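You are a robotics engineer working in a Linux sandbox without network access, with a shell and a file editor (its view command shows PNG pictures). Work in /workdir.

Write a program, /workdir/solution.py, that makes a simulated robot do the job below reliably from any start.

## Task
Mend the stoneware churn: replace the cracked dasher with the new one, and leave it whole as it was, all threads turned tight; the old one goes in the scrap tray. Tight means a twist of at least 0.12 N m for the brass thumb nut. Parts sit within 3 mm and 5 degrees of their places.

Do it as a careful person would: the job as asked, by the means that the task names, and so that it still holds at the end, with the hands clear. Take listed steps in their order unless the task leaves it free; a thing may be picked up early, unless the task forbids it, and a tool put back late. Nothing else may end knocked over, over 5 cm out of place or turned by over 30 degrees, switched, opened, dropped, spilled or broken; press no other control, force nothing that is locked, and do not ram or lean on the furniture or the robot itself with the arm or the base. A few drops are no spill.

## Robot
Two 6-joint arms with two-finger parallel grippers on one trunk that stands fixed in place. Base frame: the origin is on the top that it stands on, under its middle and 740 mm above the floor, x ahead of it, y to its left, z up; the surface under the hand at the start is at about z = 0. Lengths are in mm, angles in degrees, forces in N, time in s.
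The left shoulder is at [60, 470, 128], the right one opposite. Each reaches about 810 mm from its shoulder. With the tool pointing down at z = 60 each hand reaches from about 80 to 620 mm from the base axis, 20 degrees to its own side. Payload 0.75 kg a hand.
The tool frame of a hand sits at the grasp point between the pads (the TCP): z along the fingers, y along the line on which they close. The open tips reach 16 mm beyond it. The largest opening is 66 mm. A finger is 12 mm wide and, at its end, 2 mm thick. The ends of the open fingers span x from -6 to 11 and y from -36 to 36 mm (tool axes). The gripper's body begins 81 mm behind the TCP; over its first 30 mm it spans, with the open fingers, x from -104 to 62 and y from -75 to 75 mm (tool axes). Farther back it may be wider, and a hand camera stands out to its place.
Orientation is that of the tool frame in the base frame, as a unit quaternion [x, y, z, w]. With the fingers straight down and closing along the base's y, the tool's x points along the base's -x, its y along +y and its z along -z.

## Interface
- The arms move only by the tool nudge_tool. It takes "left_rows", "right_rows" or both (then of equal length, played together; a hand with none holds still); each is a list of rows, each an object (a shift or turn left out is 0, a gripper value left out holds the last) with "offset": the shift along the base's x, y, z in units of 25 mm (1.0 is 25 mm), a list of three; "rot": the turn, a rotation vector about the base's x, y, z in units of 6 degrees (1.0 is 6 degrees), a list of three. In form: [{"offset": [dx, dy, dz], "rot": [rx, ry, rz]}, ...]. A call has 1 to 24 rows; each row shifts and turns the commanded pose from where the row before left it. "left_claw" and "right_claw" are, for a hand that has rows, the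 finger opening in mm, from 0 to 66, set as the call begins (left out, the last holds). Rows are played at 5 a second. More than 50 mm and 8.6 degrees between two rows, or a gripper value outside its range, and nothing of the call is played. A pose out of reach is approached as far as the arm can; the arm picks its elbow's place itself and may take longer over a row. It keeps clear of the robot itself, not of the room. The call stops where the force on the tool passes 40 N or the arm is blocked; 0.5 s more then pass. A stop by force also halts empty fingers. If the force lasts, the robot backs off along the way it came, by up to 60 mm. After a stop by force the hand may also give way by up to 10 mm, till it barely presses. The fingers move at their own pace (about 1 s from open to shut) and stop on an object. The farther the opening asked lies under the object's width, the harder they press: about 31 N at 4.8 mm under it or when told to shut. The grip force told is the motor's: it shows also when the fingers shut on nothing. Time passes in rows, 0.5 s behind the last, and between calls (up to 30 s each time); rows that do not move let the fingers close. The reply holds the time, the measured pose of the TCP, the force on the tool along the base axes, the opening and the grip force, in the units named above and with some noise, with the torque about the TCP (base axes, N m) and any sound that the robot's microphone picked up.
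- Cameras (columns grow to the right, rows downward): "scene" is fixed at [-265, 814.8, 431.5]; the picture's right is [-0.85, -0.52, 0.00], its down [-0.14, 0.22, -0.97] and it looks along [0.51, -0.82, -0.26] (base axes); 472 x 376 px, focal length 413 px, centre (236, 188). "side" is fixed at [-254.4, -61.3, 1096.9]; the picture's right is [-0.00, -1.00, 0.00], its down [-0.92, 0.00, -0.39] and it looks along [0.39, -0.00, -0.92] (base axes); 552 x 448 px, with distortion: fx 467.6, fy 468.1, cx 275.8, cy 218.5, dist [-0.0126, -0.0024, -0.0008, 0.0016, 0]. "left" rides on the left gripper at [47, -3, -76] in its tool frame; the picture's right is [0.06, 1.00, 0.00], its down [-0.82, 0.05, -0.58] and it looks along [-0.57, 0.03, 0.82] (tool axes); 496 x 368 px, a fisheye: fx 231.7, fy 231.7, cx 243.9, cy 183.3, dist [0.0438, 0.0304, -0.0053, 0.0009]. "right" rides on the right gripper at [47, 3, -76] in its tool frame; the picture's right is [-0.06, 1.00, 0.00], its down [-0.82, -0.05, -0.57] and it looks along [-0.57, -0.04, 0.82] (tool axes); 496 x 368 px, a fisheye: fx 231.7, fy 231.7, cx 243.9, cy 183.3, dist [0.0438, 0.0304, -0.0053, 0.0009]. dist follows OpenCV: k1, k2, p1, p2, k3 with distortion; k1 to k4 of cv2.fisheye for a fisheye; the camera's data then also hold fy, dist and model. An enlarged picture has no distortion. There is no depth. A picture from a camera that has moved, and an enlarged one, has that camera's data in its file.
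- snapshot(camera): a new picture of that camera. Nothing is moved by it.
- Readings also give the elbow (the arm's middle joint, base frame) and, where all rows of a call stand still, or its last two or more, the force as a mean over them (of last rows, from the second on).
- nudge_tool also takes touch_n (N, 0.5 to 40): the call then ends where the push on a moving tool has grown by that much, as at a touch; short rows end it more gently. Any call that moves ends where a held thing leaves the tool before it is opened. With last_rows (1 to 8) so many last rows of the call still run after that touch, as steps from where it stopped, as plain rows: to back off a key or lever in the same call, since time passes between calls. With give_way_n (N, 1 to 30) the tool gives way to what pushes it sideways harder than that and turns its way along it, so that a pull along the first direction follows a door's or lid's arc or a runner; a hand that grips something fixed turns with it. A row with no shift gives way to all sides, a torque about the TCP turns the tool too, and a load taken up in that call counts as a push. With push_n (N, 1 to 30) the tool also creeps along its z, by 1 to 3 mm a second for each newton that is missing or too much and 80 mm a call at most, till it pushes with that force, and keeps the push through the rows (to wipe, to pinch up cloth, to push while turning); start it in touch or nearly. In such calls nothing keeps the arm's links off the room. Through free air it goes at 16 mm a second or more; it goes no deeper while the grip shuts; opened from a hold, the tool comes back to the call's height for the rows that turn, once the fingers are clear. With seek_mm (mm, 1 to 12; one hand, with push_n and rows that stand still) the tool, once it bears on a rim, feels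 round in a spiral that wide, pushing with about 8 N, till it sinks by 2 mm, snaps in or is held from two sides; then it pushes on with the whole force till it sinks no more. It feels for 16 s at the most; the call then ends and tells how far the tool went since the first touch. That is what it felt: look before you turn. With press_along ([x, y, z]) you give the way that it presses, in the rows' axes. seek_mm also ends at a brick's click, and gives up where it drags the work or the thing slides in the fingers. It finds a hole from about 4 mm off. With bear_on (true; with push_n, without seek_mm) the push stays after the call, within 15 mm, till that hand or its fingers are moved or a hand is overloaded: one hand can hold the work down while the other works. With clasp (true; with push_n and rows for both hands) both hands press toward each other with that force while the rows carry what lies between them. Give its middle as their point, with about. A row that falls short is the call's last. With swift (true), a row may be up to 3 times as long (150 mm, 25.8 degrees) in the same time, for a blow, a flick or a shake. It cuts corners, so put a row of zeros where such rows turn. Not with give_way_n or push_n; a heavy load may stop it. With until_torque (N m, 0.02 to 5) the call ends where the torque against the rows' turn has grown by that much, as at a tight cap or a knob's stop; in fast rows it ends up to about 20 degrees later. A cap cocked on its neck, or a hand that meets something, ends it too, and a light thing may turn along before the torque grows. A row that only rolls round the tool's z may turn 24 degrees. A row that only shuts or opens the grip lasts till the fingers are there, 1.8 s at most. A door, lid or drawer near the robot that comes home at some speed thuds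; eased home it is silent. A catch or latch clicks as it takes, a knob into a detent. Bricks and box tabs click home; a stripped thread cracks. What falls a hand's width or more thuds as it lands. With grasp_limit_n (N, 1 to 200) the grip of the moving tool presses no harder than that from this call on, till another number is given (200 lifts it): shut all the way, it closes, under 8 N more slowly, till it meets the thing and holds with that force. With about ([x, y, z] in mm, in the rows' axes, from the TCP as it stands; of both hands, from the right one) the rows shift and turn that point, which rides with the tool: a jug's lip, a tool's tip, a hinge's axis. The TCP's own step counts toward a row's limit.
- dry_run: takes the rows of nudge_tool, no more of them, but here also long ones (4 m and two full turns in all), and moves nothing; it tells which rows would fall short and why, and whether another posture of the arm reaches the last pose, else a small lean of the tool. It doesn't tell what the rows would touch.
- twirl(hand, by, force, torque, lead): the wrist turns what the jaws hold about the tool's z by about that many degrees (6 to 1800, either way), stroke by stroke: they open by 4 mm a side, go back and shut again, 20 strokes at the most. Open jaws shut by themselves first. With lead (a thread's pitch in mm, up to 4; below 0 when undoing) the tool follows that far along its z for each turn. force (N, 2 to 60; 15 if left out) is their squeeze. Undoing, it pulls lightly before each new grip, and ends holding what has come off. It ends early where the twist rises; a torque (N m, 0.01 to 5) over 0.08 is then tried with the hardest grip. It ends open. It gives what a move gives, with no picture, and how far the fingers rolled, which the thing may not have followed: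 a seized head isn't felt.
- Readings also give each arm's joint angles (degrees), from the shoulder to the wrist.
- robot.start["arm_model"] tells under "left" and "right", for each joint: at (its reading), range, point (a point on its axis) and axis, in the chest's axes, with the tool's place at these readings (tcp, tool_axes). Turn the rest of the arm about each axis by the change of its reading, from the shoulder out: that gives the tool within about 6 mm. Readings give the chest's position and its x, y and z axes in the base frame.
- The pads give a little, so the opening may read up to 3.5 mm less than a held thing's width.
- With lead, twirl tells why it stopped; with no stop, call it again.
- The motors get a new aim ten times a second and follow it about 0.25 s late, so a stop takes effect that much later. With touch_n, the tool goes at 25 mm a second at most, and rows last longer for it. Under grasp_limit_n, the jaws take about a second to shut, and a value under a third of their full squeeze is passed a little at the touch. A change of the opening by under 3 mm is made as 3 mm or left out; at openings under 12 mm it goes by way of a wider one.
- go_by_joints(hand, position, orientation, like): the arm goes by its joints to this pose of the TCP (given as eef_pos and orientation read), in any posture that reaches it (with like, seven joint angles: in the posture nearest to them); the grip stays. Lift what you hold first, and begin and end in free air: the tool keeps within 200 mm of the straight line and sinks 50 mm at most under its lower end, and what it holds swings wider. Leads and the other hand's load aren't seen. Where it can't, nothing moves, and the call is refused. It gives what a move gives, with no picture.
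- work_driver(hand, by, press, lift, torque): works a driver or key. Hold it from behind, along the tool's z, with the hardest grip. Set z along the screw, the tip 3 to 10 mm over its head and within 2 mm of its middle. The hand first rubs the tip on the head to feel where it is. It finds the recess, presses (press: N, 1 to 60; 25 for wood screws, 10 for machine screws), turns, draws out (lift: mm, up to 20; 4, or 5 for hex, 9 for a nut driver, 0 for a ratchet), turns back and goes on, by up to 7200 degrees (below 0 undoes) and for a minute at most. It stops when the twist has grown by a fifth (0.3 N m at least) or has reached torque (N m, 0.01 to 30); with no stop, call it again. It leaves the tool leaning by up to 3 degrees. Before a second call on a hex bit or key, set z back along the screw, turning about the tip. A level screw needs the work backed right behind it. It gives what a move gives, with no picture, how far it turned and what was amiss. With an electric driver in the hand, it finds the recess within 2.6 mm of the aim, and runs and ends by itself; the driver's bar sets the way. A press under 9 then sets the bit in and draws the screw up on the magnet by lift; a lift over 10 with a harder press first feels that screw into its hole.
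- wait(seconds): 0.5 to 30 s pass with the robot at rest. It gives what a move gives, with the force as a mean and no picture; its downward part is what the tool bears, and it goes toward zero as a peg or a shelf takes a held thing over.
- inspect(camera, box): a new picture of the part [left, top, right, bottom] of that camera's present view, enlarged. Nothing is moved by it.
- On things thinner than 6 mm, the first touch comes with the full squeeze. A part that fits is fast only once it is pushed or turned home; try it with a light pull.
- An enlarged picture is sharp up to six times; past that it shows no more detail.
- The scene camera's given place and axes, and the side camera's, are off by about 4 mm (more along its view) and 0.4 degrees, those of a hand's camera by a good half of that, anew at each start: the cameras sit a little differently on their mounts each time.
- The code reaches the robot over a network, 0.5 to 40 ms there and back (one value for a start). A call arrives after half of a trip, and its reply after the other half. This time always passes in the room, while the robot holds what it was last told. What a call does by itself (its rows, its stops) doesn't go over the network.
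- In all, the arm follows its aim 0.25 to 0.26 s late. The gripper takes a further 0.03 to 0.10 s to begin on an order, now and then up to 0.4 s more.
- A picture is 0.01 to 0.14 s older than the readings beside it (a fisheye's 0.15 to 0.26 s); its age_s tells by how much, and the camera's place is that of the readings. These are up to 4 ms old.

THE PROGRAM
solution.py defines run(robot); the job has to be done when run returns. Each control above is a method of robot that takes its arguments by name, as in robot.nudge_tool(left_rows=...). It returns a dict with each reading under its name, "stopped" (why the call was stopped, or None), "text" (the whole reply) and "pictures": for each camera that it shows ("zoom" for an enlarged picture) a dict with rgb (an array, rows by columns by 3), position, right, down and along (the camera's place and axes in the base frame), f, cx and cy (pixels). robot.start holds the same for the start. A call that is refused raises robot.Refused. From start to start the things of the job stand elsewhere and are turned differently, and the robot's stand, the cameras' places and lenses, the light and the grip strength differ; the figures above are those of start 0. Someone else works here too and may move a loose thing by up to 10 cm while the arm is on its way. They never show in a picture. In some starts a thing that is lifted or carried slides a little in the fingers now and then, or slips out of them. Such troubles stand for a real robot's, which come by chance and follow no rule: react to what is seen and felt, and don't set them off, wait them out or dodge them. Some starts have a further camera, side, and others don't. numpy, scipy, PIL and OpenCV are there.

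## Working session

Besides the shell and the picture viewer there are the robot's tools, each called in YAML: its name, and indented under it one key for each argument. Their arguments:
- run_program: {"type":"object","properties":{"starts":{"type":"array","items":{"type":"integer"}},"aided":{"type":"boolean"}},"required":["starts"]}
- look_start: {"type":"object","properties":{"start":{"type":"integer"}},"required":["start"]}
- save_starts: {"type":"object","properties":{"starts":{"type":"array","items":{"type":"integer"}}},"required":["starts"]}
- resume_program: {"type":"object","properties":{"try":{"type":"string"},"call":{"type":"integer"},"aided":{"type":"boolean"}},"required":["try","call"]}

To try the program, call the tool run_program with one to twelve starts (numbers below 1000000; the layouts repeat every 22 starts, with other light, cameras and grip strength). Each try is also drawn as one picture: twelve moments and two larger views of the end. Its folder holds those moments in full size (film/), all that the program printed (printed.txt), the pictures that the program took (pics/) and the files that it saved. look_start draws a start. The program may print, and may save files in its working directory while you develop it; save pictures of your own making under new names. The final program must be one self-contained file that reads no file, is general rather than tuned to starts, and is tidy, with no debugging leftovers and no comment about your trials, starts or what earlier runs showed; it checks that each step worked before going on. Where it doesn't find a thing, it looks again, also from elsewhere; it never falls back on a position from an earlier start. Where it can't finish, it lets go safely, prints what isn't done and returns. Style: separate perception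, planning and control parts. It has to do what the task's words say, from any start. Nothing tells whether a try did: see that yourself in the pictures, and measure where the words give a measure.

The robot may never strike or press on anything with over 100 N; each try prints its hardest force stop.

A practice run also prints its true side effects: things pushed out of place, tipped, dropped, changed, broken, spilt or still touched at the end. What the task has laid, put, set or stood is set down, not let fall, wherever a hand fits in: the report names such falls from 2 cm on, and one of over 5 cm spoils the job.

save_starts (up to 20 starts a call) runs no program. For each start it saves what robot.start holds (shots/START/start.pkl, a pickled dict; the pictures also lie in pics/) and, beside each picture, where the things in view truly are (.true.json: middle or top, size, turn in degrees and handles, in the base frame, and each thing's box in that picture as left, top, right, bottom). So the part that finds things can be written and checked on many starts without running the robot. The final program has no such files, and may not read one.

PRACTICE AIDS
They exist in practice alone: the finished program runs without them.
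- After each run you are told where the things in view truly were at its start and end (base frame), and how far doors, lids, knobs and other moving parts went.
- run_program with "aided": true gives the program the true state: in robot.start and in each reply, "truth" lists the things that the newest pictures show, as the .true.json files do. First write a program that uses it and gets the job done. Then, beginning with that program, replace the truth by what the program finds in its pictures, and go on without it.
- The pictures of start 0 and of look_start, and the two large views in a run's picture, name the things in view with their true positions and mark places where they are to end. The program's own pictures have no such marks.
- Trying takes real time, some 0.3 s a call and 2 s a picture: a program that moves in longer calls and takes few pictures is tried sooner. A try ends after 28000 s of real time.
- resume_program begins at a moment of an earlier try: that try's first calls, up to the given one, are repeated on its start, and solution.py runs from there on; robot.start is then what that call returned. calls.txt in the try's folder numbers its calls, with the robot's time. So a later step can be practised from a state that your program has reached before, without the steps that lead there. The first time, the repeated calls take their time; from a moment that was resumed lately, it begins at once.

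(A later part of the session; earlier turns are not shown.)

```bash
cd /workdir/dev && cat src/25_parts.py src/30_estimate.py
```

```text
# ============================================================================
# Perception: what the things look like. Each has its origin on its axis, at its foot.
# ============================================================================

def fingers(opening):
    shape = Shape()
    for side in (-1, 1):
        inner, root = opening / 2, opening / 2 + 3.5
        tip = [(x, side * y, 16) for x, y in rect(-1.85, 8.2, inner, inner + 1.6)]
        knuckle = [(x, side * y, -20) for x, y in rect(-14.8, 15.2, root, root + 14.4)]
        shape.wedge(tip, knuckle, [6, 1, 6, 0], [16, 0, 16, 0])
    return shape


def finger_shadow(opening):
    """The fingers with a margin, as things that hide others."""
    shape = Shape()
    for side in (-1, 1):
        inner = opening / 2 - 1.5
        tip = [(x, side * y, 17.5) for x, y in rect(-3.5, 9.5, inner, inner + 5)]
        shape.wedge(tip, [(x, side * y, -60) for x, y in rect(-31, 25, inner, inner + 38)])
        shape.prism(rect(-25, 22, *sorted(side * (inner + np.array([22, 75])))), -75, -38, along=0, up=0)
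    return shape


def crock_shape():
    """The board, the crock, and the rod in it with its stud. The board counts most, since it alone shows the turn."""
    shape = Shape().lathe([(0, 15), (65.3, 15), (65.3, 105), (63.5, 106), (58, 106), (57, 105), (57, 25)],
                          count=60, rungs=0, weights=[0, 1, 1, 1, 1])
    shape.solids = []
    for k in range(12):
        shape.add(Shape().prism(rect(57.5, 62.5, -15.4, 15.4), 15, 104.5, along=0, up=0), upright(yaw=30 * k))
    shape.prism(rect(-90, 90, -80, 80), 0, 15.1, along=24, up=0, top=2, bottom=0)
    shape.lathe([(0, 30), (4, 30), (4, 141.6), (3, 142)], count=12, rungs=8, weights=[0, 1])
    return shape.lathe([(0, 142), (3, 142), (3, 152), (2.1, 153), (0, 153)], count=12, rungs=6, weights=[0, 1, 1])


def dasher_shaft(lower_rungs):
    """Its lower end can't be made out in the dark of the crock."""
    return (Shape().lathe([(0, 0), (10, 0), (10, 62)], rungs=lower_rungs, weights=[0])
            .lathe([(0, 62), (10, 62), (10, 99), (8, 99)], count=24, rungs=3, weights=[0, 1])
            .prism(hexagon(17), 99, 111, along=5, bottom=0).lathe([(9, 111), (4.5, 111), (4.5, 100)], count=16))


def dasher_shape():
    shape = dasher_shaft(5)
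    for k in range(4):
        shape.add(Shape().prism(rect(10, 50, -2.5, 2.5), 0, 60, along=[6, 1, 6, 0], up=[0, 6, 6, 0]), upright(yaw=90 * k))
    return shape


def lid_shape():
    return (Shape().lathe([(0, 6), (66, 6), (66, 14.9), (62.9, 17.9), (23, 17.9)], count=72, rungs=0)
            .lathe([(30, 17.9), (23, 17.9), (23, 27), (22, 28), (12, 28), (12, 0)], count=32, rungs=0, weights=[0.5, 1, 1, 1]))


def crank_shape():
    return (Shape().lathe([(0, 0), (17, 0), (17, 12), (8, 12)], count=36, rungs=3).hole(hexagon(18), 12)
            .prism(rect(14, 65.5, -6.7, 6.7), 0.8, 7.2, along=[8, 2, 8, 0], up=0)
            .lathe([(0, 8.4), (8.9, 8.4), (8.9, 40), (7.4, 42), (0, 42)], at=(56, 0), count=16, rungs=5, weights=[0.5, 1, 1]))


def nut_shape():
    """Its knurling is left out."""
    return (Shape(rough=1.5).lathe([(0, 0), (13.1, 0), (13.1, 11)], count=24, rungs=2, weights=[0.2])
            .lathe([(12.58, 0), (12.58, 12), (3.36, 12), (3.36, 0)], count=40, rungs=0, weights=[1, 0.5]))


def tray_shape():
    """Only its outside shows reliably, since it is of bright metal."""
    shape = Shape().prism(rect(-85, 85, -75, 75), 1, 35, along=14, up=0, bottom=0.3)
    shape.solids = []
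    for k, (out, side) in enumerate([(85, 75), (75, 85)] * 2):
        shape.add(Shape().prism(rect(out - 3, out, -side, side), 1, 35, along=0, up=0), upright(yaw=90 * k))
    return shape


def leaflet_shape():
    near, far = ([(x, -97, 0), (x, -1, 265), (x, 1, 265), (x, 97, 0)] for x in (-210, 210))
    return Shape().wedge(near, far, [16, 0, 16, 0], [30, 30, 0, 30]).wedge(far, near, [16, 0, 16, 0])


def robot_shape():
    """The mast, and the feet of both arms."""
    shape = Shape().lathe([(0, 0), (48, 0), (48, 70)], rungs=0)
    shape.wedge(at_height(rect(-35, 30, -28, 28), 60), at_height(rect(-230, -150, -28, 28), 600))
    for y in (-470, 470):
        shape.lathe([(0, 0), (105, 0), (105, 25)], at=(60, y), rungs=0).lathe([(0, 0), (65, 0), (65, 150)], at=(60, y), rungs=0)
        shape.prism(rect(-140, 60, y - 55, y + 55), 0, 80, along=0, up=0)
    return shape


def patch(outline, z, inner=0.0):
    """Points that fill an outline round the origin."""
    return at_height(np.vstack([outline * share for share in np.linspace(inner, 1, 4)]), z)


def border(x, y):
    """Points along a rectangle of these half sizes."""
    corners = rect(-x, x, -y, y)
    return np.vstack([a + spread(12) * (b - a) for a, b in zip(corners, np.roll(corners, -1, 0))])


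class Hold(NamedTuple):
    """Where the fingers take a part."""
    point: tuple
    width: float
    depth: float   # how far the point lies beyond the TCP

    def grasp(self, T, axes, aside=2.0):
        """The tool pose with these axes that has the point between its pads, a little aside, where they are wider."""
        return frame(apply(T, self.point), axes) @ frame((-aside, 0, -self.depth))


@dataclass(eq=False)
class Kind:
    shape: Shape
    half: tuple           # half its length and width; a width of 0 stands for a circle
    period: float         # the turn after which it looks about the same; 0 if round
    marks: list           # colours, and level patches of points where they show
    hold: Hold = Hold((0, 0, 0), 0, 0)
    opening: float = 0.0
    seat: float = 0.0     # height of its foot in the churn
    entry: float = 0.0    # height of its foot where it begins to go over what holds it there
    play: tuple = ()      # how far it may be off there: sideways, in height and in tilt
    top: Shape = None     # what shows of it in the churn, if not all
    thin: bool = False    # whether its marks are narrower than a cell of the map
    colour: str = "wood"
    rescue: Hold = None   # for when it has tipped over, if not the usual one
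    tilts: int = 90       # the most tilt at which it is looked for after a fall
    steady: int = 30      # the most tilt from which it surely drops back on its foot

    @property
    def middle(self):
        return self.shape.edges[:, :3].mean(0)

    @property
    def size(self):
        return np.sqrt(self.shape.edges[:, :3].var(0).sum())

    @property
    def radius(self):
        return norm(self.half)

    def distance(self, T, points):
        """How far points on the table lie from the footprint."""
        local = (points - T[:2, 3]) @ T[:2, :2]
        return norm(np.maximum(np.abs(local) - self.half, 0)) if self.half[1] else norm(local) - self.radius


ROD_TOP = 153.0
TRAY_FLOOR = 4.0


def dasher_kind():
    cross = np.vstack([ring(r, 4) for r in range(15, 50, 5)])
    marks = [("not green", at_height(points, z)) for points, z in ((cross, 10), (cross, 55), (ring(4, 4), 80), (ring(4, 4), 105))]
    return Kind(dasher_shape(), (51, 0), 90, marks + [("green", at_height(ring(62, 24), 0))],
                Hold((0, 0, 86), 20, 0), 42, seat=30, entry=ROD_TOP, play=(1.2, 0.4, 0.3),
                top=dasher_shaft(0), thin=True, tilts=120)


KINDS = {
    "churn": Kind(crock_shape(), (90, 80), 180, [
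        ("wood", patch(border(85, 75), 15, 0.9)), ("not green", patch(ring(60, 24), 106)),
        ("green", at_height(border(100, 90), 0))], Hold((0, 0, 145), 0, 0)),
    "tray": Kind(tray_shape(), (85, 75), 180, [
        ("grey", patch(border(72, 62), 4)), ("not green", patch(border(80, 70), 35, 0.9)),
        ("green", at_height(border(95, 85), 0))]),
    "leaflet": Kind(leaflet_shape(), (210, 97), 180, [
        *[("not green", patch(border(203, 92 - 0.36 * z), z, 0.7)) for z in (0, 100, 200)],
        ("green", at_height(border(222, 109), 0))]),
    "new dasher": dasher_kind(),
    "old dasher": dasher_kind(),
    "lid": Kind(lid_shape(), (66, 0), 0, [("wood", patch(ring(60, 24), 18)), ("green", at_height(ring(76, 24), 0))],
                Hold((0, 0, 24), 46, 12.5), 64, seat=100, entry=141, play=(1.5, 0.7, 0.5)),
    "crank": Kind(crank_shape(), (66, 0), 360, [
        ("red", patch(ring(14, 12), 12, 0.8)), ("red", at_height(np.c_[np.arange(20, 46, 3), np.zeros(9)], 7)),
        ("green", at_height(border(52, 26) + (25, 0), 0))],
        Hold((0, 0, 7), 34, 13), 50, seat=129, entry=141, play=(1.2, 1, 3),
        colour="red", rescue=Hold((56, 0, 27), 17.8, 11), tilts=120),
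    "nut": Kind(nut_shape(), (14, 0), 0, [("wood", patch(ring(9, 8), 12, 0.5)), ("green", at_height(ring(24, 16), 0))],
                Hold((0, 0, 7), 26, 13), 40, seat=142, entry=ROD_TOP, play=(1.2, 1.5, 1),
                colour="brass", rescue=Hold((0, 0, 6), 26, 10), steady=45),
}
ROBOT = robot_shape()
# ============================================================================
# Perception: where the hands and the things truly are
# ============================================================================

class Linkage:
    """The joints of one arm, found in closed form from the pose of its tool."""

    def __init__(self, start, hand):
        model = start["arm_model"][hand]
        chest = frame(start["chest position"], np.array(start["chest axes"], float).T)
        points = apply(chest, list(model["point"]) + [model["tcp"]])
        self.shoulder = points[1]
        self.upper, self.fore, self.hand = norm(np.diff(points[1::2], axis=0))

    def wrist(self, T):
        return T[:3, 3] - self.hand * T[:3, 2]

    def joints(self, T):
        """A point on each joint's axis, and the axes."""
        wrist = self.wrist(T)
        span = wrist - self.shoulder
        length = min(norm(span), self.upper + self.fore - 1)
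        across = unit(np.cross(UP, span))
        along = (length ** 2 + self.upper ** 2 - self.fore ** 2) / (2 * length)
        elbow = self.shoulder + along * unit(span) + np.sqrt(self.upper ** 2 - along ** 2) * np.cross(unit(span), across)
        fore = unit(wrist - elbow)
        return ([self.shoulder, self.shoulder, elbow, wrist, wrist, wrist],
                [UP, across, across, fore, unit(np.cross(fore, T[:3, 2])), T[:3, 2]])

    def angles(self, T):
        """The angles of the joints, each from some zero."""
        points, (_, across, _, fore, hinge, along) = self.joints(T)
        upper = points[2] - points[1]
        turns = (((0, 1, 0), across, UP), (UP, upper, across), (upper, fore, across),
                 (across, hinge, fore), (fore, along, hinge), (hinge, T[:3, 1], along))
        return np.degrees([np.arctan2(np.cross(a, b) @ axis, np.dot(a, b)) for a, b, axis in turns])

    def slack(self, T):
        """The middle and half the width of the range by which an order may lead each joint without moving it."""
        out = norm((self.wrist(T) - self.shoulder)[:2])
        return np.array([[0, (185 - out) / 220, -0.25, 0, 0, 0], [0.25, 0.2 + out / 420, 0.45, 0.3, 0.4, 0]])

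    def stretch(self, T):
        """The share of the arm's length that a pose needs. The sag takes up some of it."""
        return norm(self.wrist(T) - self.shoulder + 18 * UP) / (self.upper + self.fore)

    def strain(self, T):
        """How awkward a pose is for the arm; infinite if it is out of range."""
        span, stretch = self.wrist(T) - self.shoulder, self.stretch(T)
        if stretch > 0.985 or norm(span) < 190 or norm(span[:2]) < 125:
            return np.inf
        _, (_, across, _, fore, hinge, along) = self.joints(T)
        pitch, twist, roll = np.degrees(np.arccos(np.clip([fore @ along, across @ hinge, hinge @ T[:3, 1]], -1, 1)))
        if not 24 < pitch < 120 or twist > 75 or roll > 163:
            return np.inf
        return max(stretch - 0.9, 0) * 12 + twist / 60 + (roll / 180) ** 2

    def bent(self, T, offsets):
        """Where the tool is if the joints are off their readings by these angles."""
        result = np.eye(4)
        for point, axis, offset in zip(*self.joints(T), offsets):
            axes = turn(axis * offset)
            result = result @ frame(point - axes @ point, axes)
        return result @ T


class World:
    """A Kalman filter over the errors of both arms and the poses of the things that stand about.

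    Each arm has six joint offsets, a shift of its readings, and the pose of its camera on the tool.
    Each thing has a pose. All are kept as changes to a reference.
    """
    ARM_DOUBT = [1.5, 1.5, 1.5, 2.0, 2.0, 4.0, 4.0, 2.0, 1.0]
    MOUNT_DOUBT = [0.25, 0.25, 0.4, 0.15, 0.15, 0.15]

    def __init__(self, start):
        self.links = {hand: Linkage(start, hand) for hand in HANDS}
        self.state, self.doubt = np.zeros(0), np.zeros((0, 0))
        self.slots, self.reference = {}, {}

    def enter(self, name, reference, deviations):
        """Add an entry to the filter, or begin it anew."""
        if name not in self.slots:
            self.slots[name] = np.arange(len(deviations)) + len(self.state)
            self.state = np.pad(self.state, (0, len(deviations)))
            self.doubt = np.pad(self.doubt, (0, len(deviations)))
        slot = self.slots[name]
        self.reference[name], self.state[slot] = reference, 0
        self.doubt[slot, :] = self.doubt[:, slot] = 0
        self.doubt[slot, slot] = np.square(deviations)

    def enter_arm(self, hand, mount):
        self.enter(hand, None, self.ARM_DOUBT)
        self.enter(hand + " camera", mount, self.MOUNT_DOUBT)

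    def pose(self, name, state=None):
        return self.reference[name] @ exp6((self.state if state is None else state)[self.slots[name]])

    def tool(self, hand, reading, state=None):
        """The true pose of a tool whose pose is read."""
        errors = (self.state if state is None else state)[self.slots[hand]]
        return frame(errors[6:]) @ self.links[hand].bent(reading, errors[:6])

    def reading_at(self, hand, goal):
        """The pose that is read when the tool truly is at the goal."""
        reading = goal
        for _ in range(4):
            reading = reading @ inv(self.tool(hand, reading)) @ goal
        return reading

    def camera(self, hand, reading, state=None):
        return self.tool(hand, reading, state) @ self.pose(hand + " camera", state)

    def expect(self, hand, reading, name):
        """The pose of a thing in a hand's camera, and its derivative by the state."""
        def relative(state):
            return inv(self.camera(hand, reading, state)) @ self.pose(name, state)

        T = relative(self.state)
        slopes = np.zeros((6, len(self.state)))
        for i in np.concatenate([self.slots[key] for key in (hand, hand + " camera", name)]):
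            state = self.state.copy()
            state[i] += SMALL_STEP
            slopes[:, i] = log6(inv(T) @ relative(state)) / SMALL_STEP
        return T, slopes

    def loosen(self, name, deviations):
        slot = self.slots[name][:len(deviations)]
        self.doubt[slot, slot] += np.square(deviations)

    def learn(self, sight, name, fit):
        """Move towards a fit that was made with a loose guess, unless it can't be true."""
        guess, slopes = self.expect(sight.hand, sight.reading, name)
        change = log6(inv(guess) @ nearest_turn(fit.pose, guess, KINDS[name].period))
        weight = np.linalg.inv(slopes @ self.doubt @ slopes.T + fit.doubt + model_doubt(name, guess))
        plausible = change @ weight @ change < 40
        if plausible:
            self.state = self.state + self.doubt @ slopes.T @ weight @ change
        return plausible

    def observe(self, sight, name, shape, blockers):
        """Fit a thing where it is expected and, if its outline matches, learn from it."""
        saved = self.state.copy()
        for final in (False, True):
            guess, slopes = self.expect(sight.hand, sight.reading, name)
            doubt = slopes @ self.doubt @ slopes.T + model_doubt(name, guess)
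            fit = (sight.view.fit if final else sight.view.fit_in_depth)(shape, guess, doubt, blockers)
            change = log6(inv(guess) @ fit.pose)
            gain = self.doubt @ slopes.T @ np.linalg.inv(doubt)
            self.state = self.state + gain @ change
            if fit.good and (final or norm(change) < 2):
                self.doubt = self.doubt - gain @ (doubt - fit.doubt) @ gain.T
                return fit
        self.state = saved
        return fit


def model_doubt(name, T):
    """What the filter leaves unexplained in a pose: most along the line of sight, and for small things."""
    pivot, size = KINDS[name].hold.point, KINDS[name].size
    sight = inv(T)[:3, 3] - pivot
    doubt = covariance([0.1 + 0.002 * norm(sight)] * 3, [0.3 + 3 / size] * 3)
    doubt[:3, :3] += np.outer(sight, sight) * (0.003 + 0.1 / size) ** 2
    return turning_about(pivot, doubt)
```

```bash
cd /workdir/dev && cat src/40_scene.py
```

```text
# ============================================================================
# Perception: finding the things, and keeping track of them
# ============================================================================

TABLE_GREEN = np.array([0.77, 1.0, 0.58])
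CELL = 5.0
GRID = np.stack(np.meshgrid(np.arange(-400, 720, CELL), np.arange(-750, 755, CELL), indexing="ij"), -1)


class Sight(NamedTuple):
    """A picture from a hand's camera, with the readings of that hand."""
    hand: str
    reading: np.ndarray
    opening: float
    view: View


class Scene:
    """Where all things are. A thing stands on the table, and is in the filter, or rides on the churn or in a hand."""
    BRINK = 40.0   # the strip along the table's edge that is left alone

    def __init__(self, world):
        self.world = world
        self.standing = []
        self.riding = {}    # name: carrier, and pose on it
        self.loose = set()  # riders that haven't been measured since they were moved
        self.fallen = set()  # parts that lie anyhow, until they have been stood up again
        self.inverted = set()  # those of them that look upright, but are known to be upside down
        self.readings = {}  # the newest of each hand
        self.balance = {}   # for each camera, the gains that take out its colour cast
        self.room = self.table = None

    def pose(self, name):
        if name in HANDS:
            return self.world.tool(name, self.readings[name])
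        if name in self.riding:
            carrier, offset = self.riding[name]
            return self.pose(carrier) @ offset
        return self.world.pose(name)

    def carrier(self, name):
        return self.riding.get(name, (None,))[0]

    def held(self, hand):
        return next((name for name in self.riding if self.carrier(name) == hand), None)

    def names(self):
        return self.standing + [name for name in self.riding if self.carrier(name) in (*HANDS, *self.standing)]

    def forget(self, name):
        self.riding.pop(name, None)
        self.standing = [other for other in self.standing if other != name]

    def stand(self, name, T, doubt):
        """Note a thing as standing level at about this pose."""
        self.forget(name)
        self.standing.append(name)
        self.fallen.discard(name)
        self.inverted.discard(name)
        spin = doubt if KINDS[name].period else 0.01
        self.world.enter(name, upright(*T[:3, 3], yaw_of(T)), [doubt, doubt, 0.2, 0.1, 0.1, spin])

    def lie(self, name, T, doubt):
        """Note a part as fallen, at about this pose."""
        self.stand(name, T, doubt)
        self.fallen.add(name)
        self.world.enter(name, T, [doubt] * 5 + [doubt if KINDS[name].period else 0.01])

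    def hold(self, name):
        kind = KINDS[name]
        return name in self.fallen and tilt_of(self.pose(name)) > 10 and kind.rescue or kind.hold

    def ride(self, name, carrier, offset, loose=True):
        self.forget(name)
        self.riding[name] = (carrier, offset)
        (self.loose.add if loose else self.loose.discard)(name)

    def shape(self, name):
        """The shape of a thing with those that ride on it; loose ones only hide it."""
        shape = Shape(KINDS[name].shape.rough).add(self.carrier(name) == "churn" and KINDS[name].top or KINDS[name].shape)
        for other, (carrier, offset) in self.riding.items():
            if carrier == name and other in self.loose:
                shape.solids += self.shape(other).placed(offset)
            elif carrier == name:
                shape.add(self.shape(other), offset)
        return shape

    def camera(self, sight):
        return self.world.camera(sight.hand, sight.reading)

    def relative(self, sight, name):
        """The pose of a thing in the camera's frame."""
        if self.carrier(name) == sight.hand:
            return inv(self.world.pose(sight.hand + " camera")) @ self.riding[name][1]
        return inv(self.camera(sight)) @ self.pose(name)

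    def blockers(self, sight, name):
        """What may hide a thing and its riders, in the camera's frame."""
        solids = finger_shadow(sight.opening).placed(inv(self.world.pose(sight.hand + " camera")))
        for other in self.names():
            if name not in (other, self.carrier(other)):
                solids += KINDS[other].shape.placed(self.relative(sight, other))
        return solids + ROBOT.placed(inv(self.camera(sight)))

    def showing(self, sight, name):
        """The points of a thing that should show, in the camera's frame, and their share of its outline."""
        T = self.relative(sight, name)
        points, _, _, seen = sight.view.visible(self.shape(name), T, self.blockers(sight, name))
        return apply(T, points), seen

    def observe(self, sight, name):
        """Check a standing thing in a picture; this also refines its pose and the errors of the arm."""
        self.world.loosen(sight.hand, [0.01] * 6)
        self.world.loosen(name, [0.3, 0.3, 0, 0, 0, 0.3 * bool(KINDS[name].period)])
        fit = self.world.observe(sight, name, self.shape(name), self.blockers(sight, name))
        riders = {other for other in self.riding if self.carrier(other) == name}
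        if fit.match > 0.45 and not fit.good and riders - self.loose:
            self.loose |= riders
            return self.observe(sight, name)
        return fit.good

    def slips(self, name):
        """How a part may be off on its carrier: a covariance, the poses that look nearly alike, and larger slips."""
        kind, (carrier, offset) = KINDS[name], self.riding[name]
        spin = 5 if kind.period else 0.01
        swing = 180 if (name, carrier) == ("crank", "churn") else 30 * bool(kind.period)
        turns = sorted(range(-swing, swing + 1, 6), key=abs)
        if carrier == "churn":
            return (covariance(np.repeat(kind.play, (2, 1, 2)), spin), [np.eye(4)],
                    [inv(offset) @ upright(z=offset[2, 3] + z, yaw=yaw_of(offset) + yaw)
                     for z in (0, -3, 3)[:1 if kind.top else 3] for yaw in turns])
        grip, hinge = frame(self.hold(name).point), offset[1, :3]
        moves = [*product([0], (2, -2, -6, -10), (0, -10, 10)), *product((-5, 5), (0, -5), [0])]
        return (turning_about(grip[:3, 3], covariance(1.5, 1.5, 2, 3, 3, spin)),
                [upright(yaw=yaw) for yaw in (0, 90)[:2 if kind.period == 90 else 1]],
                [grip @ frame(side * np.cross(hinge, UP) + z * UP, turn(tilt * hinge)) @ inv(grip) @ upright(yaw=yaw)
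                 for side, z, tilt in moves for yaw in turns])

    def measure(self, sight, name):
        """Measure how a part sits on the churn or in the hand. Tells whether it shows."""
        shape, T, blockers = self.shape(name), self.relative(sight, name), self.blockers(sight, name)
        doubt, twins, slips = self.slips(name)

        def best(guesses):
            fits = []
            for guess in guesses:
                fits.append(sight.view.fit(shape, guess, doubt, blockers))
                if fits[-1].match > 0.85 and fits[-1].seen > 0.9 * fits[0].seen and len(fits) >= len(twins):
                    break
            return max(fits, key=lambda fit: fit.merit)

        fit = best(T @ twin for twin in twins)
        if fit.match < 0.8:
            slipped = best(T @ slip for slip in slips).pose
            other = best(slipped @ twin for twin in twins)
            fit = other if other.merit > fit.merit + 0.06 else fit
        if norm(log6(inv(T) @ fit.pose)) > 3:
            fit = best([fit.pose])
        if fit.match > 0.6:
            carrier, offset = self.riding[name]
            self.ride(name, carrier, offset @ inv(T) @ fit.pose, loose=False)
        return fit.match > 0.6

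    def colours(self, sight):
        return sight.view.colours(self.balance[sight.hand])

    def bare_table(self, sight, name):
        """A map of where the picture should show the bare table, if it weren't for a thing and its riders."""
        cells, bare = GRID[::2, ::2], self.table[::2, ::2].copy()
        points = apply(inv(self.camera(sight)), at_height(cells[bare], 0))
        bare[bare] = ~hidden(points, np.zeros(3), self.blockers(sight, name))
        return cv2.resize(cv2.erode(np.float32(bare), np.ones((3, 3))), GRID.shape[1::-1])

    def evidence(self, sight, layer, z=0.0, bare=None):
        """A layer of the picture, as a map at some height; it may be kept to where the bare table lies behind."""
        camera = self.camera(sight)
        points = apply(inv(camera), np.dstack([GRID, np.full(GRID.shape[:2], z)]))
        pixels = np.where(points[..., 2:] > 0, sight.view.pixels(points), -9)
        result = cv2.remap(layer, np.float32(pixels), None, cv2.INTER_LINEAR)
        if bare is not None:
            behind = camera[:2, 3] + (GRID - camera[:2, 3]) * camera[2, 3] / max(camera[2, 3] - z, 1)
            result *= cv2.remap(bare, np.float32((behind - GRID[0, 0])[..., ::-1] / CELL), None, cv2.INTER_LINEAR)
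        return result

    def map_table(self, sights):
        """Note the table's colour, how far it reaches, and how much bare room there is round each cell of it."""
        for hand in HANDS:
            samples = np.vstack([sight.view.table_colours() for sight in sights if sight.hand == hand])
            self.balance[hand] = TABLE_GREEN / np.median(samples, 0)
        green = np.max([self.evidence(sight, self.colours(sight)["green"]) for sight in sights], 0) > 0.5
        low, high = np.percentile(GRID[depth_inside(green) > 30], [0.3, 99.7], axis=0)
        self.table = ((GRID > low - 30) & (GRID < high + 30)).all(-1)
        self.room = np.minimum(depth_inside(green), depth_inside(self.table) - self.BRINK)

    def free_room(self, without=()):
        """For each cell, how far it lies from the robot's feet and from the things that stand about."""
        feet = np.abs(GRID) * (0, 1) + np.maximum(GRID, 60) * (1, 0)
        room = np.minimum(norm(GRID) - 48, np.where(GRID[..., 0] > -150, norm(feet - (60, 470)) - 100, 999))
        for name in self.standing:
            if name not in without:
                room = np.minimum(room, KINDS[name].distance(self.pose(name), GRID))
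        return room

    def propose(self, sights, name, count):
        """The standing poses at which the colours of the pictures speak most for a thing."""
        kind, layers = KINDS[name], []
        views = [(sight, self.colours(sight), self.bare_table(sight, name)) for sight in sights]
        room = self.table * self.free_room((name, "tray") if name == "old dasher" else (name,))
        for colour, points in kind.marks:
            maps = np.array([self.evidence(sight, colours[colour], points[0, 2], bare) for sight, colours, bare in views])
            if colour == "green":
                layers.append(np.where(np.abs(maps).max(0) > 0.5, 2 * np.maximum(maps.max(0), 0), np.float32(1)))
            else:
                maps = np.array([cv2.dilate(layer, np.ones((3, 3))) for layer in maps]) if kind.thin else maps
                layers.append(maps.sum(0) / np.maximum(np.abs(maps).sum(0), 1))
        yaws = np.arange(0, max(kind.period, 1), 5 if name == "leaflet" else 10)
        scores = np.array([sum(gather(layer, apply(upright(yaw=yaw), points)) for layer, (_, points) in zip(layers, kind.marks))
                           for yaw in yaws])
        scores[:, room < 0.2 * kind.radius] = 0
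        poses = []
        while len(poses) < count and scores.max() > 0.35 * (len(layers) + 1):
            k, i, j = np.unravel_index(scores.argmax(), scores.shape)
            poses.append(upright(*GRID[i, j], 0, yaws[k]))
            similar = np.abs(wrap(yaws - yaws[k], max(kind.period, 1))) < (50 if kind.period == 90 else 30)
            scores[similar[:, None, None] & (norm(GRID - GRID[i, j]) < 0.4 * kind.radius + 10)] = 0
        return poses

    def traces(self, sights, name, count):
        """Where a fallen part may be, by its colour: on the table or, less likely, on the churn's board or on its top."""
        kind, churn = KINDS[name], self.pose("churn")
        top, board = norm(GRID - churn[:2, 3]) < 62, KINDS["churn"].distance(churn, GRID) == 0
        shares = np.array([self.table & ~top, 0.2 * (board & ~top) * (kind.colour != "wood"), 0.4 * top])
        disc, heights = patch(ring(0.8 * kind.size, 12), 0, 0.2), np.array([0, 15, 118]) + 0.6 * kind.size
        scores = np.zeros(shares.shape)
        for sight in sights:
            colours = self.colours(sight)
            layer, plain = (np.maximum(colours[colour], 0) for colour in (kind.colour, "red" if name == "crank" else "wood"))
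            maps = [self.evidence(sight, plain, heights[0], self.bare_table(sight, name)),
                    *(self.evidence(sight, layer, z) for z in heights[1:])]
            scores += shares * [gather(evidence, disc) for evidence in maps]
        places = []
        while len(places) < count and scores.max() > 0.06:
            k, i, j = np.unravel_index(scores.argmax(), scores.shape)
            places.append(frame(np.r_[GRID[i, j], heights[k]] - kind.middle))
            scores[k, top if k == 2 else norm(GRID - GRID[i, j]) < 1.5 * kind.size] = 0
        return places

    def best_fit(self, sight, name, guesses, doubt):
        """The best of the fits that start from some poses; None if too little shows."""
        shape, blockers, to_camera = self.shape(name), self.blockers(sight, name), inv(self.camera(sight))
        fits = [sight.view.fit(shape, to_camera @ T, doubt, blockers) for T in guesses]
        fits = sorted((fit for fit in fits if fit.seen > 0.35), key=lambda fit: -fit.match)[:6]
        fits = [sight.view.fit(shape, fit.pose, doubt / 4, blockers) for fit in fits]
        return max((fit for fit in fits if fit.seen > 0.45), key=lambda fit: fit.match, default=None)

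    def detect(self, sight, name):
        """The fit of a thing standing anywhere in a picture, or None. Its place is found first, then its turn."""
        period, places, fit = KINDS[name].period, self.propose([sight], name, 3), None
        doubt = covariance(6, 6, 5, 1.7, 1.7, 6 if period else 0.01)
        for step in ({90: 15, 180: 45}.get(period, 360), 15):
            yaws = range(0, {0: 1, 90: 90}.get(period, 360), step)
            fit = self.best_fit(sight, name, [T @ upright(yaw=yaw) for T in places for yaw in yaws], doubt)
            if fit is None:
                return None
            places = [self.camera(sight) @ fit.pose]
        return fit if fit.sure else None

    def find_on_churn(self, sight, name):
        """Search a picture for a part on its seat, or caught above it and askew, and note how it sits."""
        kind, churn = KINDS[name], self.pose("churn")
        heights = [kind.seat] if kind.top else np.arange(kind.seat, ROD_TOP, 6)
        guesses = [churn @ upright(z=z, yaw=yaw) @ frame(axes=turn((0, tilt, 0)))
                   for z in heights for tilt in (0, 13, 26) if tilt == 0 or z > kind.seat
                   for yaw in range(0, 360, 20 if kind.period else 60 if tilt else 360)]
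        self.ride(name, "churn", upright(z=kind.seat))
        fit = self.best_fit(sight, name, guesses, covariance(2.5, 2.5, 3, 5, 5, 7 if kind.period else 0.01))
        if fit is None or not fit.sure:
            self.forget(name)
            return False
        self.ride(name, "churn", inv(churn) @ self.camera(sight) @ fit.pose)
        self.fallen -= {name} - self.inverted
        return True

    def likenesses(self, sight, name, doubt):
        """Some poses near the noted place of a part, turned in any way, at which it matches a picture."""
        kind, blockers, camera = KINDS[name], self.blockers(sight, name), self.camera(sight)
        pivot, level = frame(kind.middle), inv(camera) @ frame(apply(self.pose(name), kind.middle))
        guesses, fits = [level @ T @ inv(pivot) for T in attitudes(kind.tilts, kind.period)], []
        for step in (1, 1, 0.5, 0):
            fits = leaders(fits + [sight.view.fit(kind.shape, T, doubt, blockers) for T in guesses], kind)
            changes = np.vstack([np.eye(6), -np.eye(6)]) * np.repeat((0.4 * kind.size, 16), 3) * step
            guesses = [fit.pose @ pivot @ exp6(change) @ inv(pivot) for fit in fits for change in changes]
        return [camera @ fit.pose for fit in fits]

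    def find_fallen(self, sights, name):
        """Search some pictures for a part near its noted place, and note the pose that suits all of them."""
        kind = KINDS[name]
        spin = 1 if kind.period else 0.01
        wide = turning_about(kind.middle, covariance([0.2 * kind.size] * 3, 8, 8, 8 * spin))
        slack = turning_about(kind.middle, covariance([0.5] * 3, 1, 1, spin))
        views = [(sight.view, self.camera(sight), self.blockers(sight, name)) for sight in sights]

        def tried(T):
            doubt, fits = wide, []
            for view, camera, blockers in 3 * views:
                fits.append(view.fit(kind.shape, inv(camera) @ T, doubt, blockers))
                T, doubt = camera @ fits[-1].pose, fits[-1].doubt + slack
            match, seen = np.array([(fit.match, fit.seen) for fit in fits[-len(views):]]).T
            return match @ seen / max(seen.sum(), 1.5), T

        options = [tried(T) for sight in sights for T in self.likenesses(sight, name, wide)]
        match, T = max(options, key=lambda option: option[0], default=(0, None))
        if match < 0.7:
            self.forget(name)
            return False
        self.lie(name, T, 3)
        for sight in sights:
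            self.observe(sight, name)
        T = self.pose(name)
        if tilt_of(T) < 5 and abs(T[2, 3] - TRAY_FLOOR * self.in_tray(T)) < 6:
            self.stand(name, upright(*T[:2, 3], TRAY_FLOOR * self.in_tray(T), yaw_of(T)), 3)
        return True

    def find(self, sight, name):
        """Search a picture for a thing, wherever it stands, and note its pose."""
        fit = self.detect(sight, name)
        if fit is None:
            return False
        T = self.camera(sight) @ fit.pose
        if name in self.standing:
            T = nearest_turn(T, self.pose(name), KINDS[name].period)
        if name == "tray":   # its edges are too alike to tell its distance, or to learn the errors of the arm from it
            eye, middle = self.camera(sight)[:3, 3], apply(T, 25 * UP)
            middle = eye + (middle - eye) * (eye[2] - 25) / (eye[2] - middle[2])
            self.stand(name, upright(*middle[:2], 0, yaw_of(T)), 5)
            return True
        place = upright(*T[:2, 3], TRAY_FLOOR * self.in_tray(T), yaw_of(T))
        if name not in self.standing or not self.world.learn(sight, name, fit):
            self.stand(name, place, 50)
            self.world.learn(sight, name, fit)
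        return self.observe(sight, name)

    def spot(self, sight, name):
        """Look for a standing thing in a picture, first where it was."""
        return (name in self.standing and name != "tray" and self.observe(sight, name)
                or name not in self.fallen and self.find(sight, name))

    def in_tray(self, T):
        return "tray" in self.standing and norm((T - self.pose("tray"))[:2, 3]) < 45

    def over_churn(self, T):
        return norm((T - self.pose("churn"))[:2, 3]) < 80

    def height(self, name):
        """How far a part on the churn is above its seat."""
        return self.riding[name][1][2, 3] - KINDS[name].seat

    def seated(self, name, above=0.0):
        """Whether a part is on the rod, and no higher than this above its seat."""
        if self.carrier(name) != "churn":
            return False
        offset = self.riding[name][1]
        return self.height(name) < above + 2.5 and norm(offset[:2, 3]) < 4.5 and tilt_of(offset) < 10


def attitudes(most_tilt, period, step=30):
    """Evenly spread turns of a body that looks the same after some turn about its axis."""
    return [upright(yaw=towards) @ frame(axes=turn((0, tilt, 0))) @ upright(yaw=spin)
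            for tilt in range(0, most_tilt + 1, step) for spin in range(0, max(period, 1), step)
            for towards in np.linspace(0, 360, int(360 / step * np.sin(np.radians(tilt))) + 1, endpoint=False)]


def leaders(fits, kind, count=6):
    """The best fits of a thing that lie some way apart."""
    best, points = [], kind.shape.edges[::9, :3]
    for fit in sorted((fit for fit in fits if fit.seen > 0.4), key=lambda fit: -fit.match):
        gaps = [norm(apply(fit.pose, points) - apply(other.pose, points)).mean() for other in best]
        if len(best) < count and min(gaps, default=np.inf) > 0.25 * kind.size:
            best.append(fit)
    return best


def depth_inside(mask):
    """For each cell of a map, how far it lies inside a region."""
    return CELL * cv2.distanceTransform(np.pad(np.uint8(mask), 1), cv2.DIST_L2, 5)[1:-1, 1:-1]


def gather(layer, points):
    """For each cell of a map, the map's mean over some points round that cell."""
    cells = np.round(points[:, :2] / CELL).astype(int)
    half = np.abs(cells).max()
    kernel = np.zeros((2 * half + 1,) * 2, np.float32)
    np.add.at(kernel, tuple((cells + half).T), 1 / len(points))
    return cv2.filter2D(layer, -1, kernel, borderType=cv2.BORDER_CONSTANT)
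```

```bash
cd /workdir/dev && cat src/50_plan.py
```

```text
# ============================================================================
# Planning
# ============================================================================

FLIP = np.diag([1.0, -1.0, -1.0])
ANYTHING = "anything"   # the support of a fallen part


def hand_axes(heading, lean=0.0):
    """The axes of a tool with its camera towards the heading, leaning its back that way by the given angle."""
    return turn((0, 0, heading)) @ turn((0, lean, 0)) @ FLIP


def polar(link, T):
    """A tool pose as seen from the shoulder: bearing, radius, height, the roll and two leans."""
    span = T[:3, 3] - link.shoulder
    swing = bearing(span)
    angles = Rotation.from_matrix(turn((0, 0, -swing - 180)) @ T[:3, :3] @ FLIP).as_euler("ZYX", degrees=True)
    return np.r_[swing, norm(span[:2]), T[2, 3], angles]


def from_polar(link, p):
    axes = turn((0, 0, p[0] + 180)) @ Rotation.from_euler("ZYX", p[3:], degrees=True).as_matrix() @ FLIP
    return frame(np.r_[link.shoulder[:2] + ring(p[1], 1, p[0])[0], p[2]], axes)


def between(A, B, share):
    return frame(A[:3, 3] + share * (B[:3, 3] - A[:3, 3]), turn(share * turn_of(B[:3, :3] @ A[:3, :3].T)) @ A[:3, :3])


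def line(A, B, step=25.0, swing=6.0):
    count = int(max(norm(B[:3, 3] - A[:3, 3]) / step, norm(turn_of(B[:3, :3] @ A[:3, :3].T)) / swing)) + 1
    return [between(A, B, (k + 1) / count) for k in range(count)]


def arc(link, A, B, step=30.0, swing=7.0):
    """Poses from A to B that swing round the shoulder and keep the wrist within its range."""
    a, b = polar(link, A), polar(link, B)
    d = b - a
    length = norm([np.radians(d[0]) * max(a[1], b[1]), d[1], d[2]])
    count = int(max(length / step, (abs(d[0] + d[3]) + norm(d[4:])) / swing)) + 1
    return [from_polar(link, a + d * (k + 1) / count) for k in range(count)]


def backed(T, distance):
    """A tool pose drawn back along the fingers."""
    return T @ frame((0, 0, -distance))


def resting(name, axes):
    """The pose of a part with these axes, with its lowest point on the table."""
    return frame(max(0, -(KINDS[name].shape.edges[:, :3] @ axes[2]).min()) * UP, axes)


def hand_points(opening):
    """Points on the body of the hand, and on its fingers."""
    palm = [(x, y, z) for x in np.linspace(-104, 66, 8) for y in np.linspace(-75, 75, 7) for z in (-78, -160)
            if abs(y) < 60 or -60 < x < 45]
    wrist = np.vstack([at_height(ring(45, 8), z) for z in (-200, -245)])
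    depths = np.arange(-44, 17, 5)
    blades = [(x * np.interp(z, (-45, 16), (24, 6)), side * (opening / 2 + np.interp(z, (-45, -20, 16), (45, 18, 3))), z)
              for x, side, z in product((-1, 1), (-1, 1), depths)]
    return np.vstack([palm, wrist, [(70, -20, -66), (70, 20, -66)]]), np.array(blades)


class Planner:
    """Chooses hands, grasps, places, viewpoints and routes."""
    LEANS = (0, 10, 20, 30)
    CLEAR = 20.0   # of everything, on the way across

    def __init__(self, scene):
        self.scene, self.links = scene, scene.world.links

    def inward(self, hand, T):
        """The heading from a place to the shoulder."""
        return bearing(self.links[hand].shoulder - T[:3, 3])

    def nearest_hand(self, T):
        return min(HANDS, key=lambda hand: norm((self.links[hand].shoulder - T[:3, 3])[:2]))

    def station(self, hand, swing=5.0, radius=270.0, lean=0.0, height=330.0):
        """A pose above all things, swung towards the middle by an angle."""
        link = self.links[hand]
        return from_polar(link, [-swing * np.sign(link.shoulder[1]), radius, height, 0, lean, 0])

    def overlook(self, hand, T, shift=0.0):
        """A pose above all things, from which the surroundings of a place show clear of the fingers."""
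        link = self.links[hand]
        swing, distance = polar(link, T)[:2]
        radius = np.clip(distance - 30, 220, 430)
        lean = np.clip((distance - radius - 30) / 8, -10, 25)
        return from_polar(link, [swing + np.degrees(shift / radius), radius, 310, 0, lean, 0])

    def obstacles(self, without=()):
        scene = self.scene
        return sum((KINDS[name].shape.placed(scene.pose(name)) for name in scene.names()
                    if scene.carrier(name) not in HANDS and not {name, scene.carrier(name)} & set(without)), ROBOT.solids)

    def clearance(self, hand, poses, opening):
        """How near the hand, with what it holds, comes to anything at these poses."""
        points, held = np.vstack(hand_points(opening)), self.scene.held(hand)
        if held:
            points = np.vstack([points, apply(self.scene.riding[held][1], KINDS[held].shape.edges[::3, :3])])
        solids = self.obstacles()
        return min(depth_outside(apply(T, points), solids).min() for T in poses)

    def judge(self, hand, name, place, support):
        """A function that tells how awkward a tool pose is for taking or leaving a part at a place."""
        kind, link = KINDS[name], self.links[hand]
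        body, blades = hand_points(kind.opening)
        things, others = self.obstacles([name]), self.obstacles([name, support])
        if support == ANYTHING:
            things, others = self.obstacles(), ROBOT.solids
        lift = max(ROD_TOP + 14 - place[2, 3], 0) if support == "churn" else 50

        def room(points, solids):
            return depth_outside(points, solids).min()

        def cost(T):
            steep = max(180 - tilt_of(T) - 45, 0)
            strain = max(link.strain(T), link.strain(raised(T, lift))) + steep / 12
            if strain == np.inf or steep > 35:
                return np.inf
            back, tips = apply(T, body), apply(T, blades)
            free = min(room(back, things), room(tips, others), back[:, 2].min())
            close = min(room(tips, things), tips[:, 2].min())
            return strain + 10 / free + (close < 0.5) if free > 6 and close > -2.5 else np.inf
        return cost

    def grasps(self, hand, name, place, support, lean):
        """The workable grasps of a part at a place, with some lean, each with its cost, the best first."""
        tilt, towards, inward = tilt_of(place), bearing(place[:3, 2]), self.inward(hand, place)
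        if tilt > 10:
            pitch = 2 * lean if support == ANYTHING else tilt - lean
            options = [(0.3, hand_axes(towards, pitch)), (0, hand_axes(towards + 180, -pitch))]
        elif name == "crank":
            options = [(extra, hand_axes(yaw_of(place) + turned, lean)) for extra, turned in ((0, 180), (0.6, 160), (0.6, 200), (1.2, 0))]
        elif support == ANYTHING:
            options = [(0.3 * (pitch > 0), hand_axes(inward + turned, pitch))
                       for turned in range(-150, 151, 30) for pitch in {2 * lean, -2 * lean}]
        else:
            options = [(0, hand_axes(inward + turned, lean)) for turned in range(-120, 121, 20)]
        cost = self.judge(hand, name, place, support)
        hold = self.scene.hold(name) if support == ANYTHING else KINDS[name].hold
        poses = [(extra, hold.grasp(place, axes)) for extra, axes in options]
        return ranked((cost(T) + extra + lean / 15, T) for extra, T in poses)

    def placings(self, hand, name, offset, place, support):
        """The workable tool poses that bring a held part to a place, each with its cost, the best first.

        In the tray, a dasher has most room with its blades towards the corners.
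        On the churn, a part that is put on as it was saves turning the crank afterwards.
        A part that is laid down lying is best picked up again if its axis is across the arm.
        """
        extras = {yaw: abs(wrap(yaw - 45, 90)) / 90 * (support == "tray") for yaw in range(0, 360, 15)}
        if support == "churn":
            extras = {"lid": {0: 0}, "crank": {0: 0, 180: 0.8},
                      "new dasher": {yaw: 0.7 * bool(yaw % 180) for yaw in extras}}.get(name, extras)
        cost = self.judge(hand, name, place, support)
        along = ring(1.5 * (name in self.scene.inverted or support == ANYTHING), 1, self.inward(hand, place))[0]
        poses = [(extra + more, place @ upright(yaw=yaw) @ resting(name, axes))
                 for yaw, extra in extras.items() for more, axes in self.slants(name, offset, support)]
        return ranked((cost(T @ inv(offset)) + extra + abs(along @ T[:2, 2]), T @ inv(offset)) for extra, T in poses)

    def slants(self, name, offset, support):
        """The attitudes in which a held part may be let go, each with its cost.

        A fallen part may be tipped on the edge of its foot, so that the hand leans less; one that is upside down goes on its side.
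        """
        if support == ANYTHING:
            return [(0, self.scene.pose(name)[:3, :3])]
        angles = range(0, KINDS[name].steady + 1, 15) if name in self.scene.fallen else [0]
        angles = (90, 75) if name in self.scene.inverted else angles
        return [(abs(angle - angles[0]) / 20, turn(angle * unit(np.cross(UP, offset[2, :3])))) for angle in angles]

    def transfer(self, name, source, target, hands=HANDS):
        """The best way to carry a part between two places, each a pose and a support: cost, hand and grasp."""
        options = []
        for hand in hands:
            for lean in self.LEANS:
                if min(options, default=[np.inf], key=first)[0] < lean / 15:
                    break
                for cost, T in self.grasps(hand, name, *source, lean)[:None if name in ("lid", "crank") or source[1] == ANYTHING else 1]:
                    options += [(cost + more, hand, T) for more, _ in
                                self.placings(hand, name, inv(T) @ source[0], *target)[:1]]
        return min(options, default=None, key=first)

    def free_spots(self, name, margin):
        """Places on the bare table with room for a part, and that room."""
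        room = np.minimum(self.scene.room, self.scene.free_room([name]))[::4, ::4] - KINDS[name].radius
        return GRID[::4, ::4][room > margin], room[room > margin]

    def parking(self, name, hand):
        """Where to keep a part for a while: handy, but out of the way. Room is left for larger parts to come."""
        taken = []
        larger = [other for other in ("lid", "crank") if name in ("nut", "crank") and self.scene.carrier(other) == "churn"]
        for part in [other for other in larger if other != name] + [name]:
            spots, room = self.free_spots(part, 10)
            for spot, radius in taken:
                room = np.minimum(room, norm(spots - spot) - radius - KINDS[part].radius)
            own, other = (norm(spots - self.links[h].shoulder[:2]) for h in sorted(HANDS, key=lambda h: h != hand))
            costs = (np.abs(own - 300) + np.maximum(680 - other, 0) + 0.5 * np.maximum(150 - spots[:, 0], 0)
                     + 4 * np.maximum(65 - room, 0) + 0.4 * norm(spots - self.scene.pose("churn")[:2, 3]))
            for k in costs.argsort()[:60]:
                place = upright(*spots[k], 0, self.inward(hand, upright(*spots[k])) + 180)
                if room[k] > 10 and any(cost < 1.2 for cost, _ in self.grasps(hand, part, place, None, 0)):
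                    taken.append((spots[k], KINDS[part].radius))
                    break
            else:
                raise Trouble(f"there is no room on the table for the {part}")
        return place

    def delivery(self, name, target):
        """The best way to bring a part, wherever it is, to a place: cost, hand and grasp; or None."""
        hand = self.scene.carrier(name)
        if hand not in HANDS:
            return self.transfer(name, (self.scene.pose(name), ANYTHING if name in self.scene.fallen else hand), target)
        return next(((cost, hand, None) for cost, _ in self.placings(hand, name, self.scene.riding[name][1], *target)), None)

    def relay(self, name, target):
        """A place on the table from which a part can go on to its target: cost, hand, grasp and that place; or None."""
        spots, room = self.free_spots(name, 12)
        farther = np.max([norm(spots - link.shoulder[:2]) for link in self.links.values()], 0)
        options = []
        for k in (farther + 3 * np.maximum(35 - room, 0) + np.maximum(160 - norm(spots), 0)).argsort()[:12]:
            stop = (upright(*spots[k]), None)
            there, on = self.delivery(name, stop), self.transfer(name, stop, target, [self.nearest_hand(target[0])])
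            if there and on:
                options.append((there[0] + on[0] + 15 / room[k], *there[1:], stop))
        return min(options, default=None, key=first)

    def righting(self, name):
        """The hand, the grasp and the place with which a fallen part is best stood on the table.

        If it lies too awkwardly for that, it is first laid down elsewhere just as it is.
        """
        spots, room = self.free_spots(name, 15)
        for support in (None, ANYTHING):
            costs, options = norm(spots - self.scene.pose(name)[:2, 3]) / 400 + np.maximum(70 - room, 0) / 20, []
            for _ in range(12):
                k = costs.argmin()
                if costs[k] >= min(options, default=[np.inf], key=first)[0] or len(options) > 5:
                    break
                stop = (upright(*spots[k]), support)
                way = self.delivery(name, stop)
                options += [(way[0] + costs[k], *way[1:], stop)] if way else []
                costs[norm(spots - spots[k]) < 90] = np.inf
            if options:
                return min(options, key=first)[1:]
        raise Trouble(f"no hand can stand the {name} up")

    def next_leg(self, name, target):
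        """The hand, the grasp and the place for the next leg of a part's way."""
        if name in self.scene.fallen:
            return self.righting(name)
        way = self.delivery(name, target)
        if way is None or way[0] > 2.5:
            relay = self.relay(name, target)
            if relay and (way is None or relay[0] + 0.5 < way[0]):
                return relay[1:]
        if way is None and name in self.scene.standing:   # it may be wedged in among other things
            self.scene.fallen.add(name)
            return self.righting(name)
        if way is None:
            raise Trouble(f"no hand can bring the {name} to its place")
        return way[1], way[2], target

    def swing(self, hand, wanted, overshoot):
        """The grasp and the turn of the wrist that take the crank round by an angle, or as far as the wrist goes."""
        options = []
        for cost, T in self.grasps(hand, "crank", self.scene.pose("crank"), "churn", 0):
            roll = polar(self.links[hand], T)[3]
            for whole in (wanted, wanted - 360 * np.sign(wanted)):
                aim = roll + whole + np.sign(whole) * overshoot
                end = np.clip(aim, -160, 160)
                options.append((cost + end ** 2 / 9000 + abs(whole) / 200 + abs(aim - end) / 3, T, end - roll))
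        if not options:
            raise Trouble("the hand can't turn the crank")
        return min(options, key=first)[1:]

    def viewpoint(self, sight, name, base):
        """Near a pose of the hand, the one from which a thing shows best."""
        hand, options = sight.hand, []
        for roll, back, side, up in product((0, -45, 45, -90, 90), (0, 50, 110), (0, -170, 170), (0, 40, 110)):
            T = base @ upright(yaw=roll)
            ahead = unit(T[:3, 0] * (1, 1, 0))
            shift = back * ahead + side * np.cross(UP, ahead) + up * UP
            options.append((norm(shift) / 700 + abs(roll) / 600, frame(shift) @ T))
        best = (np.inf, None)
        for cost, T in ranked(options):
            if cost - 0.75 >= best[0]:
                break
            if self.links[hand].strain(T) < np.inf and self.clearance(hand, [T], sight.opening) > self.CLEAR / 2:
                seen = self.scene.showing(sight._replace(reading=self.scene.world.reading_at(hand, T)), name)[1]
                best = min(best, (cost - min(seen, 0.75) + 0.3 * (seen < 0.45), T), key=first)
        if best[1] is None:
            raise Trouble(f"the hand can't get a view of the {name}")
        return best[1]

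    def route(self, hand, start, goal, opening):
        """Poses from start to goal that keep clear of everything, as low and short as can be."""
        link = self.links[hand]

        def lifted(T, height, radius):
            p = polar(link, T)
            p[1:3] = min(p[1], radius), max(p[2], height)
            while p[1] > 250 and link.stretch(from_polar(link, p)) > 0.97:
                p[1] -= 10
            return from_polar(link, p)

        if self.clearance(hand, [goal], opening) < 0:
            raise Trouble("there is no room for the hand where it should go")
        ends = min(self.CLEAR, self.clearance(hand, [start, goal], opening) - 3)
        reach = max(0.98, link.stretch(start), link.stretch(goal)) + 0.003
        top, best = max(start[2, 3], goal[2, 3]), (-np.inf, None)
        for rise, radius in product((None, 0, 20, 45, 80, 130, 200, 280), (999, 330, 250)):
            stops = [start, goal] if rise is None else [start, lifted(start, top + rise, radius), lifted(goal, top + rise, radius), goal]
            legs = [arc(link, A, B) for A, B in pairs(stops)]
            poses = [T for leg, (A, B) in zip(legs, pairs(stops)) if norm(log6(inv(A) @ B)) > 1 for T in leg] or [goal]
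            if max(map(link.stretch, poses)) > reach:
                continue
            middle = len(legs) // 2
            across = self.clearance(hand, [stops[middle]] + legs[middle], opening)
            room = self.clearance(hand, poses, opening)
            if room >= ends and across >= self.CLEAR:
                return poses
            best = max(best, (min(room, ends) + 0.01 * across, poses), key=first)
        if best[0] < min(3, ends - 3):
            raise Trouble("there is no clear way for the hand")
        return best[1]


def first(option):
    return option[0]


def ranked(options):
    return sorted((option for option in options if option[0] < np.inf), key=first)
```

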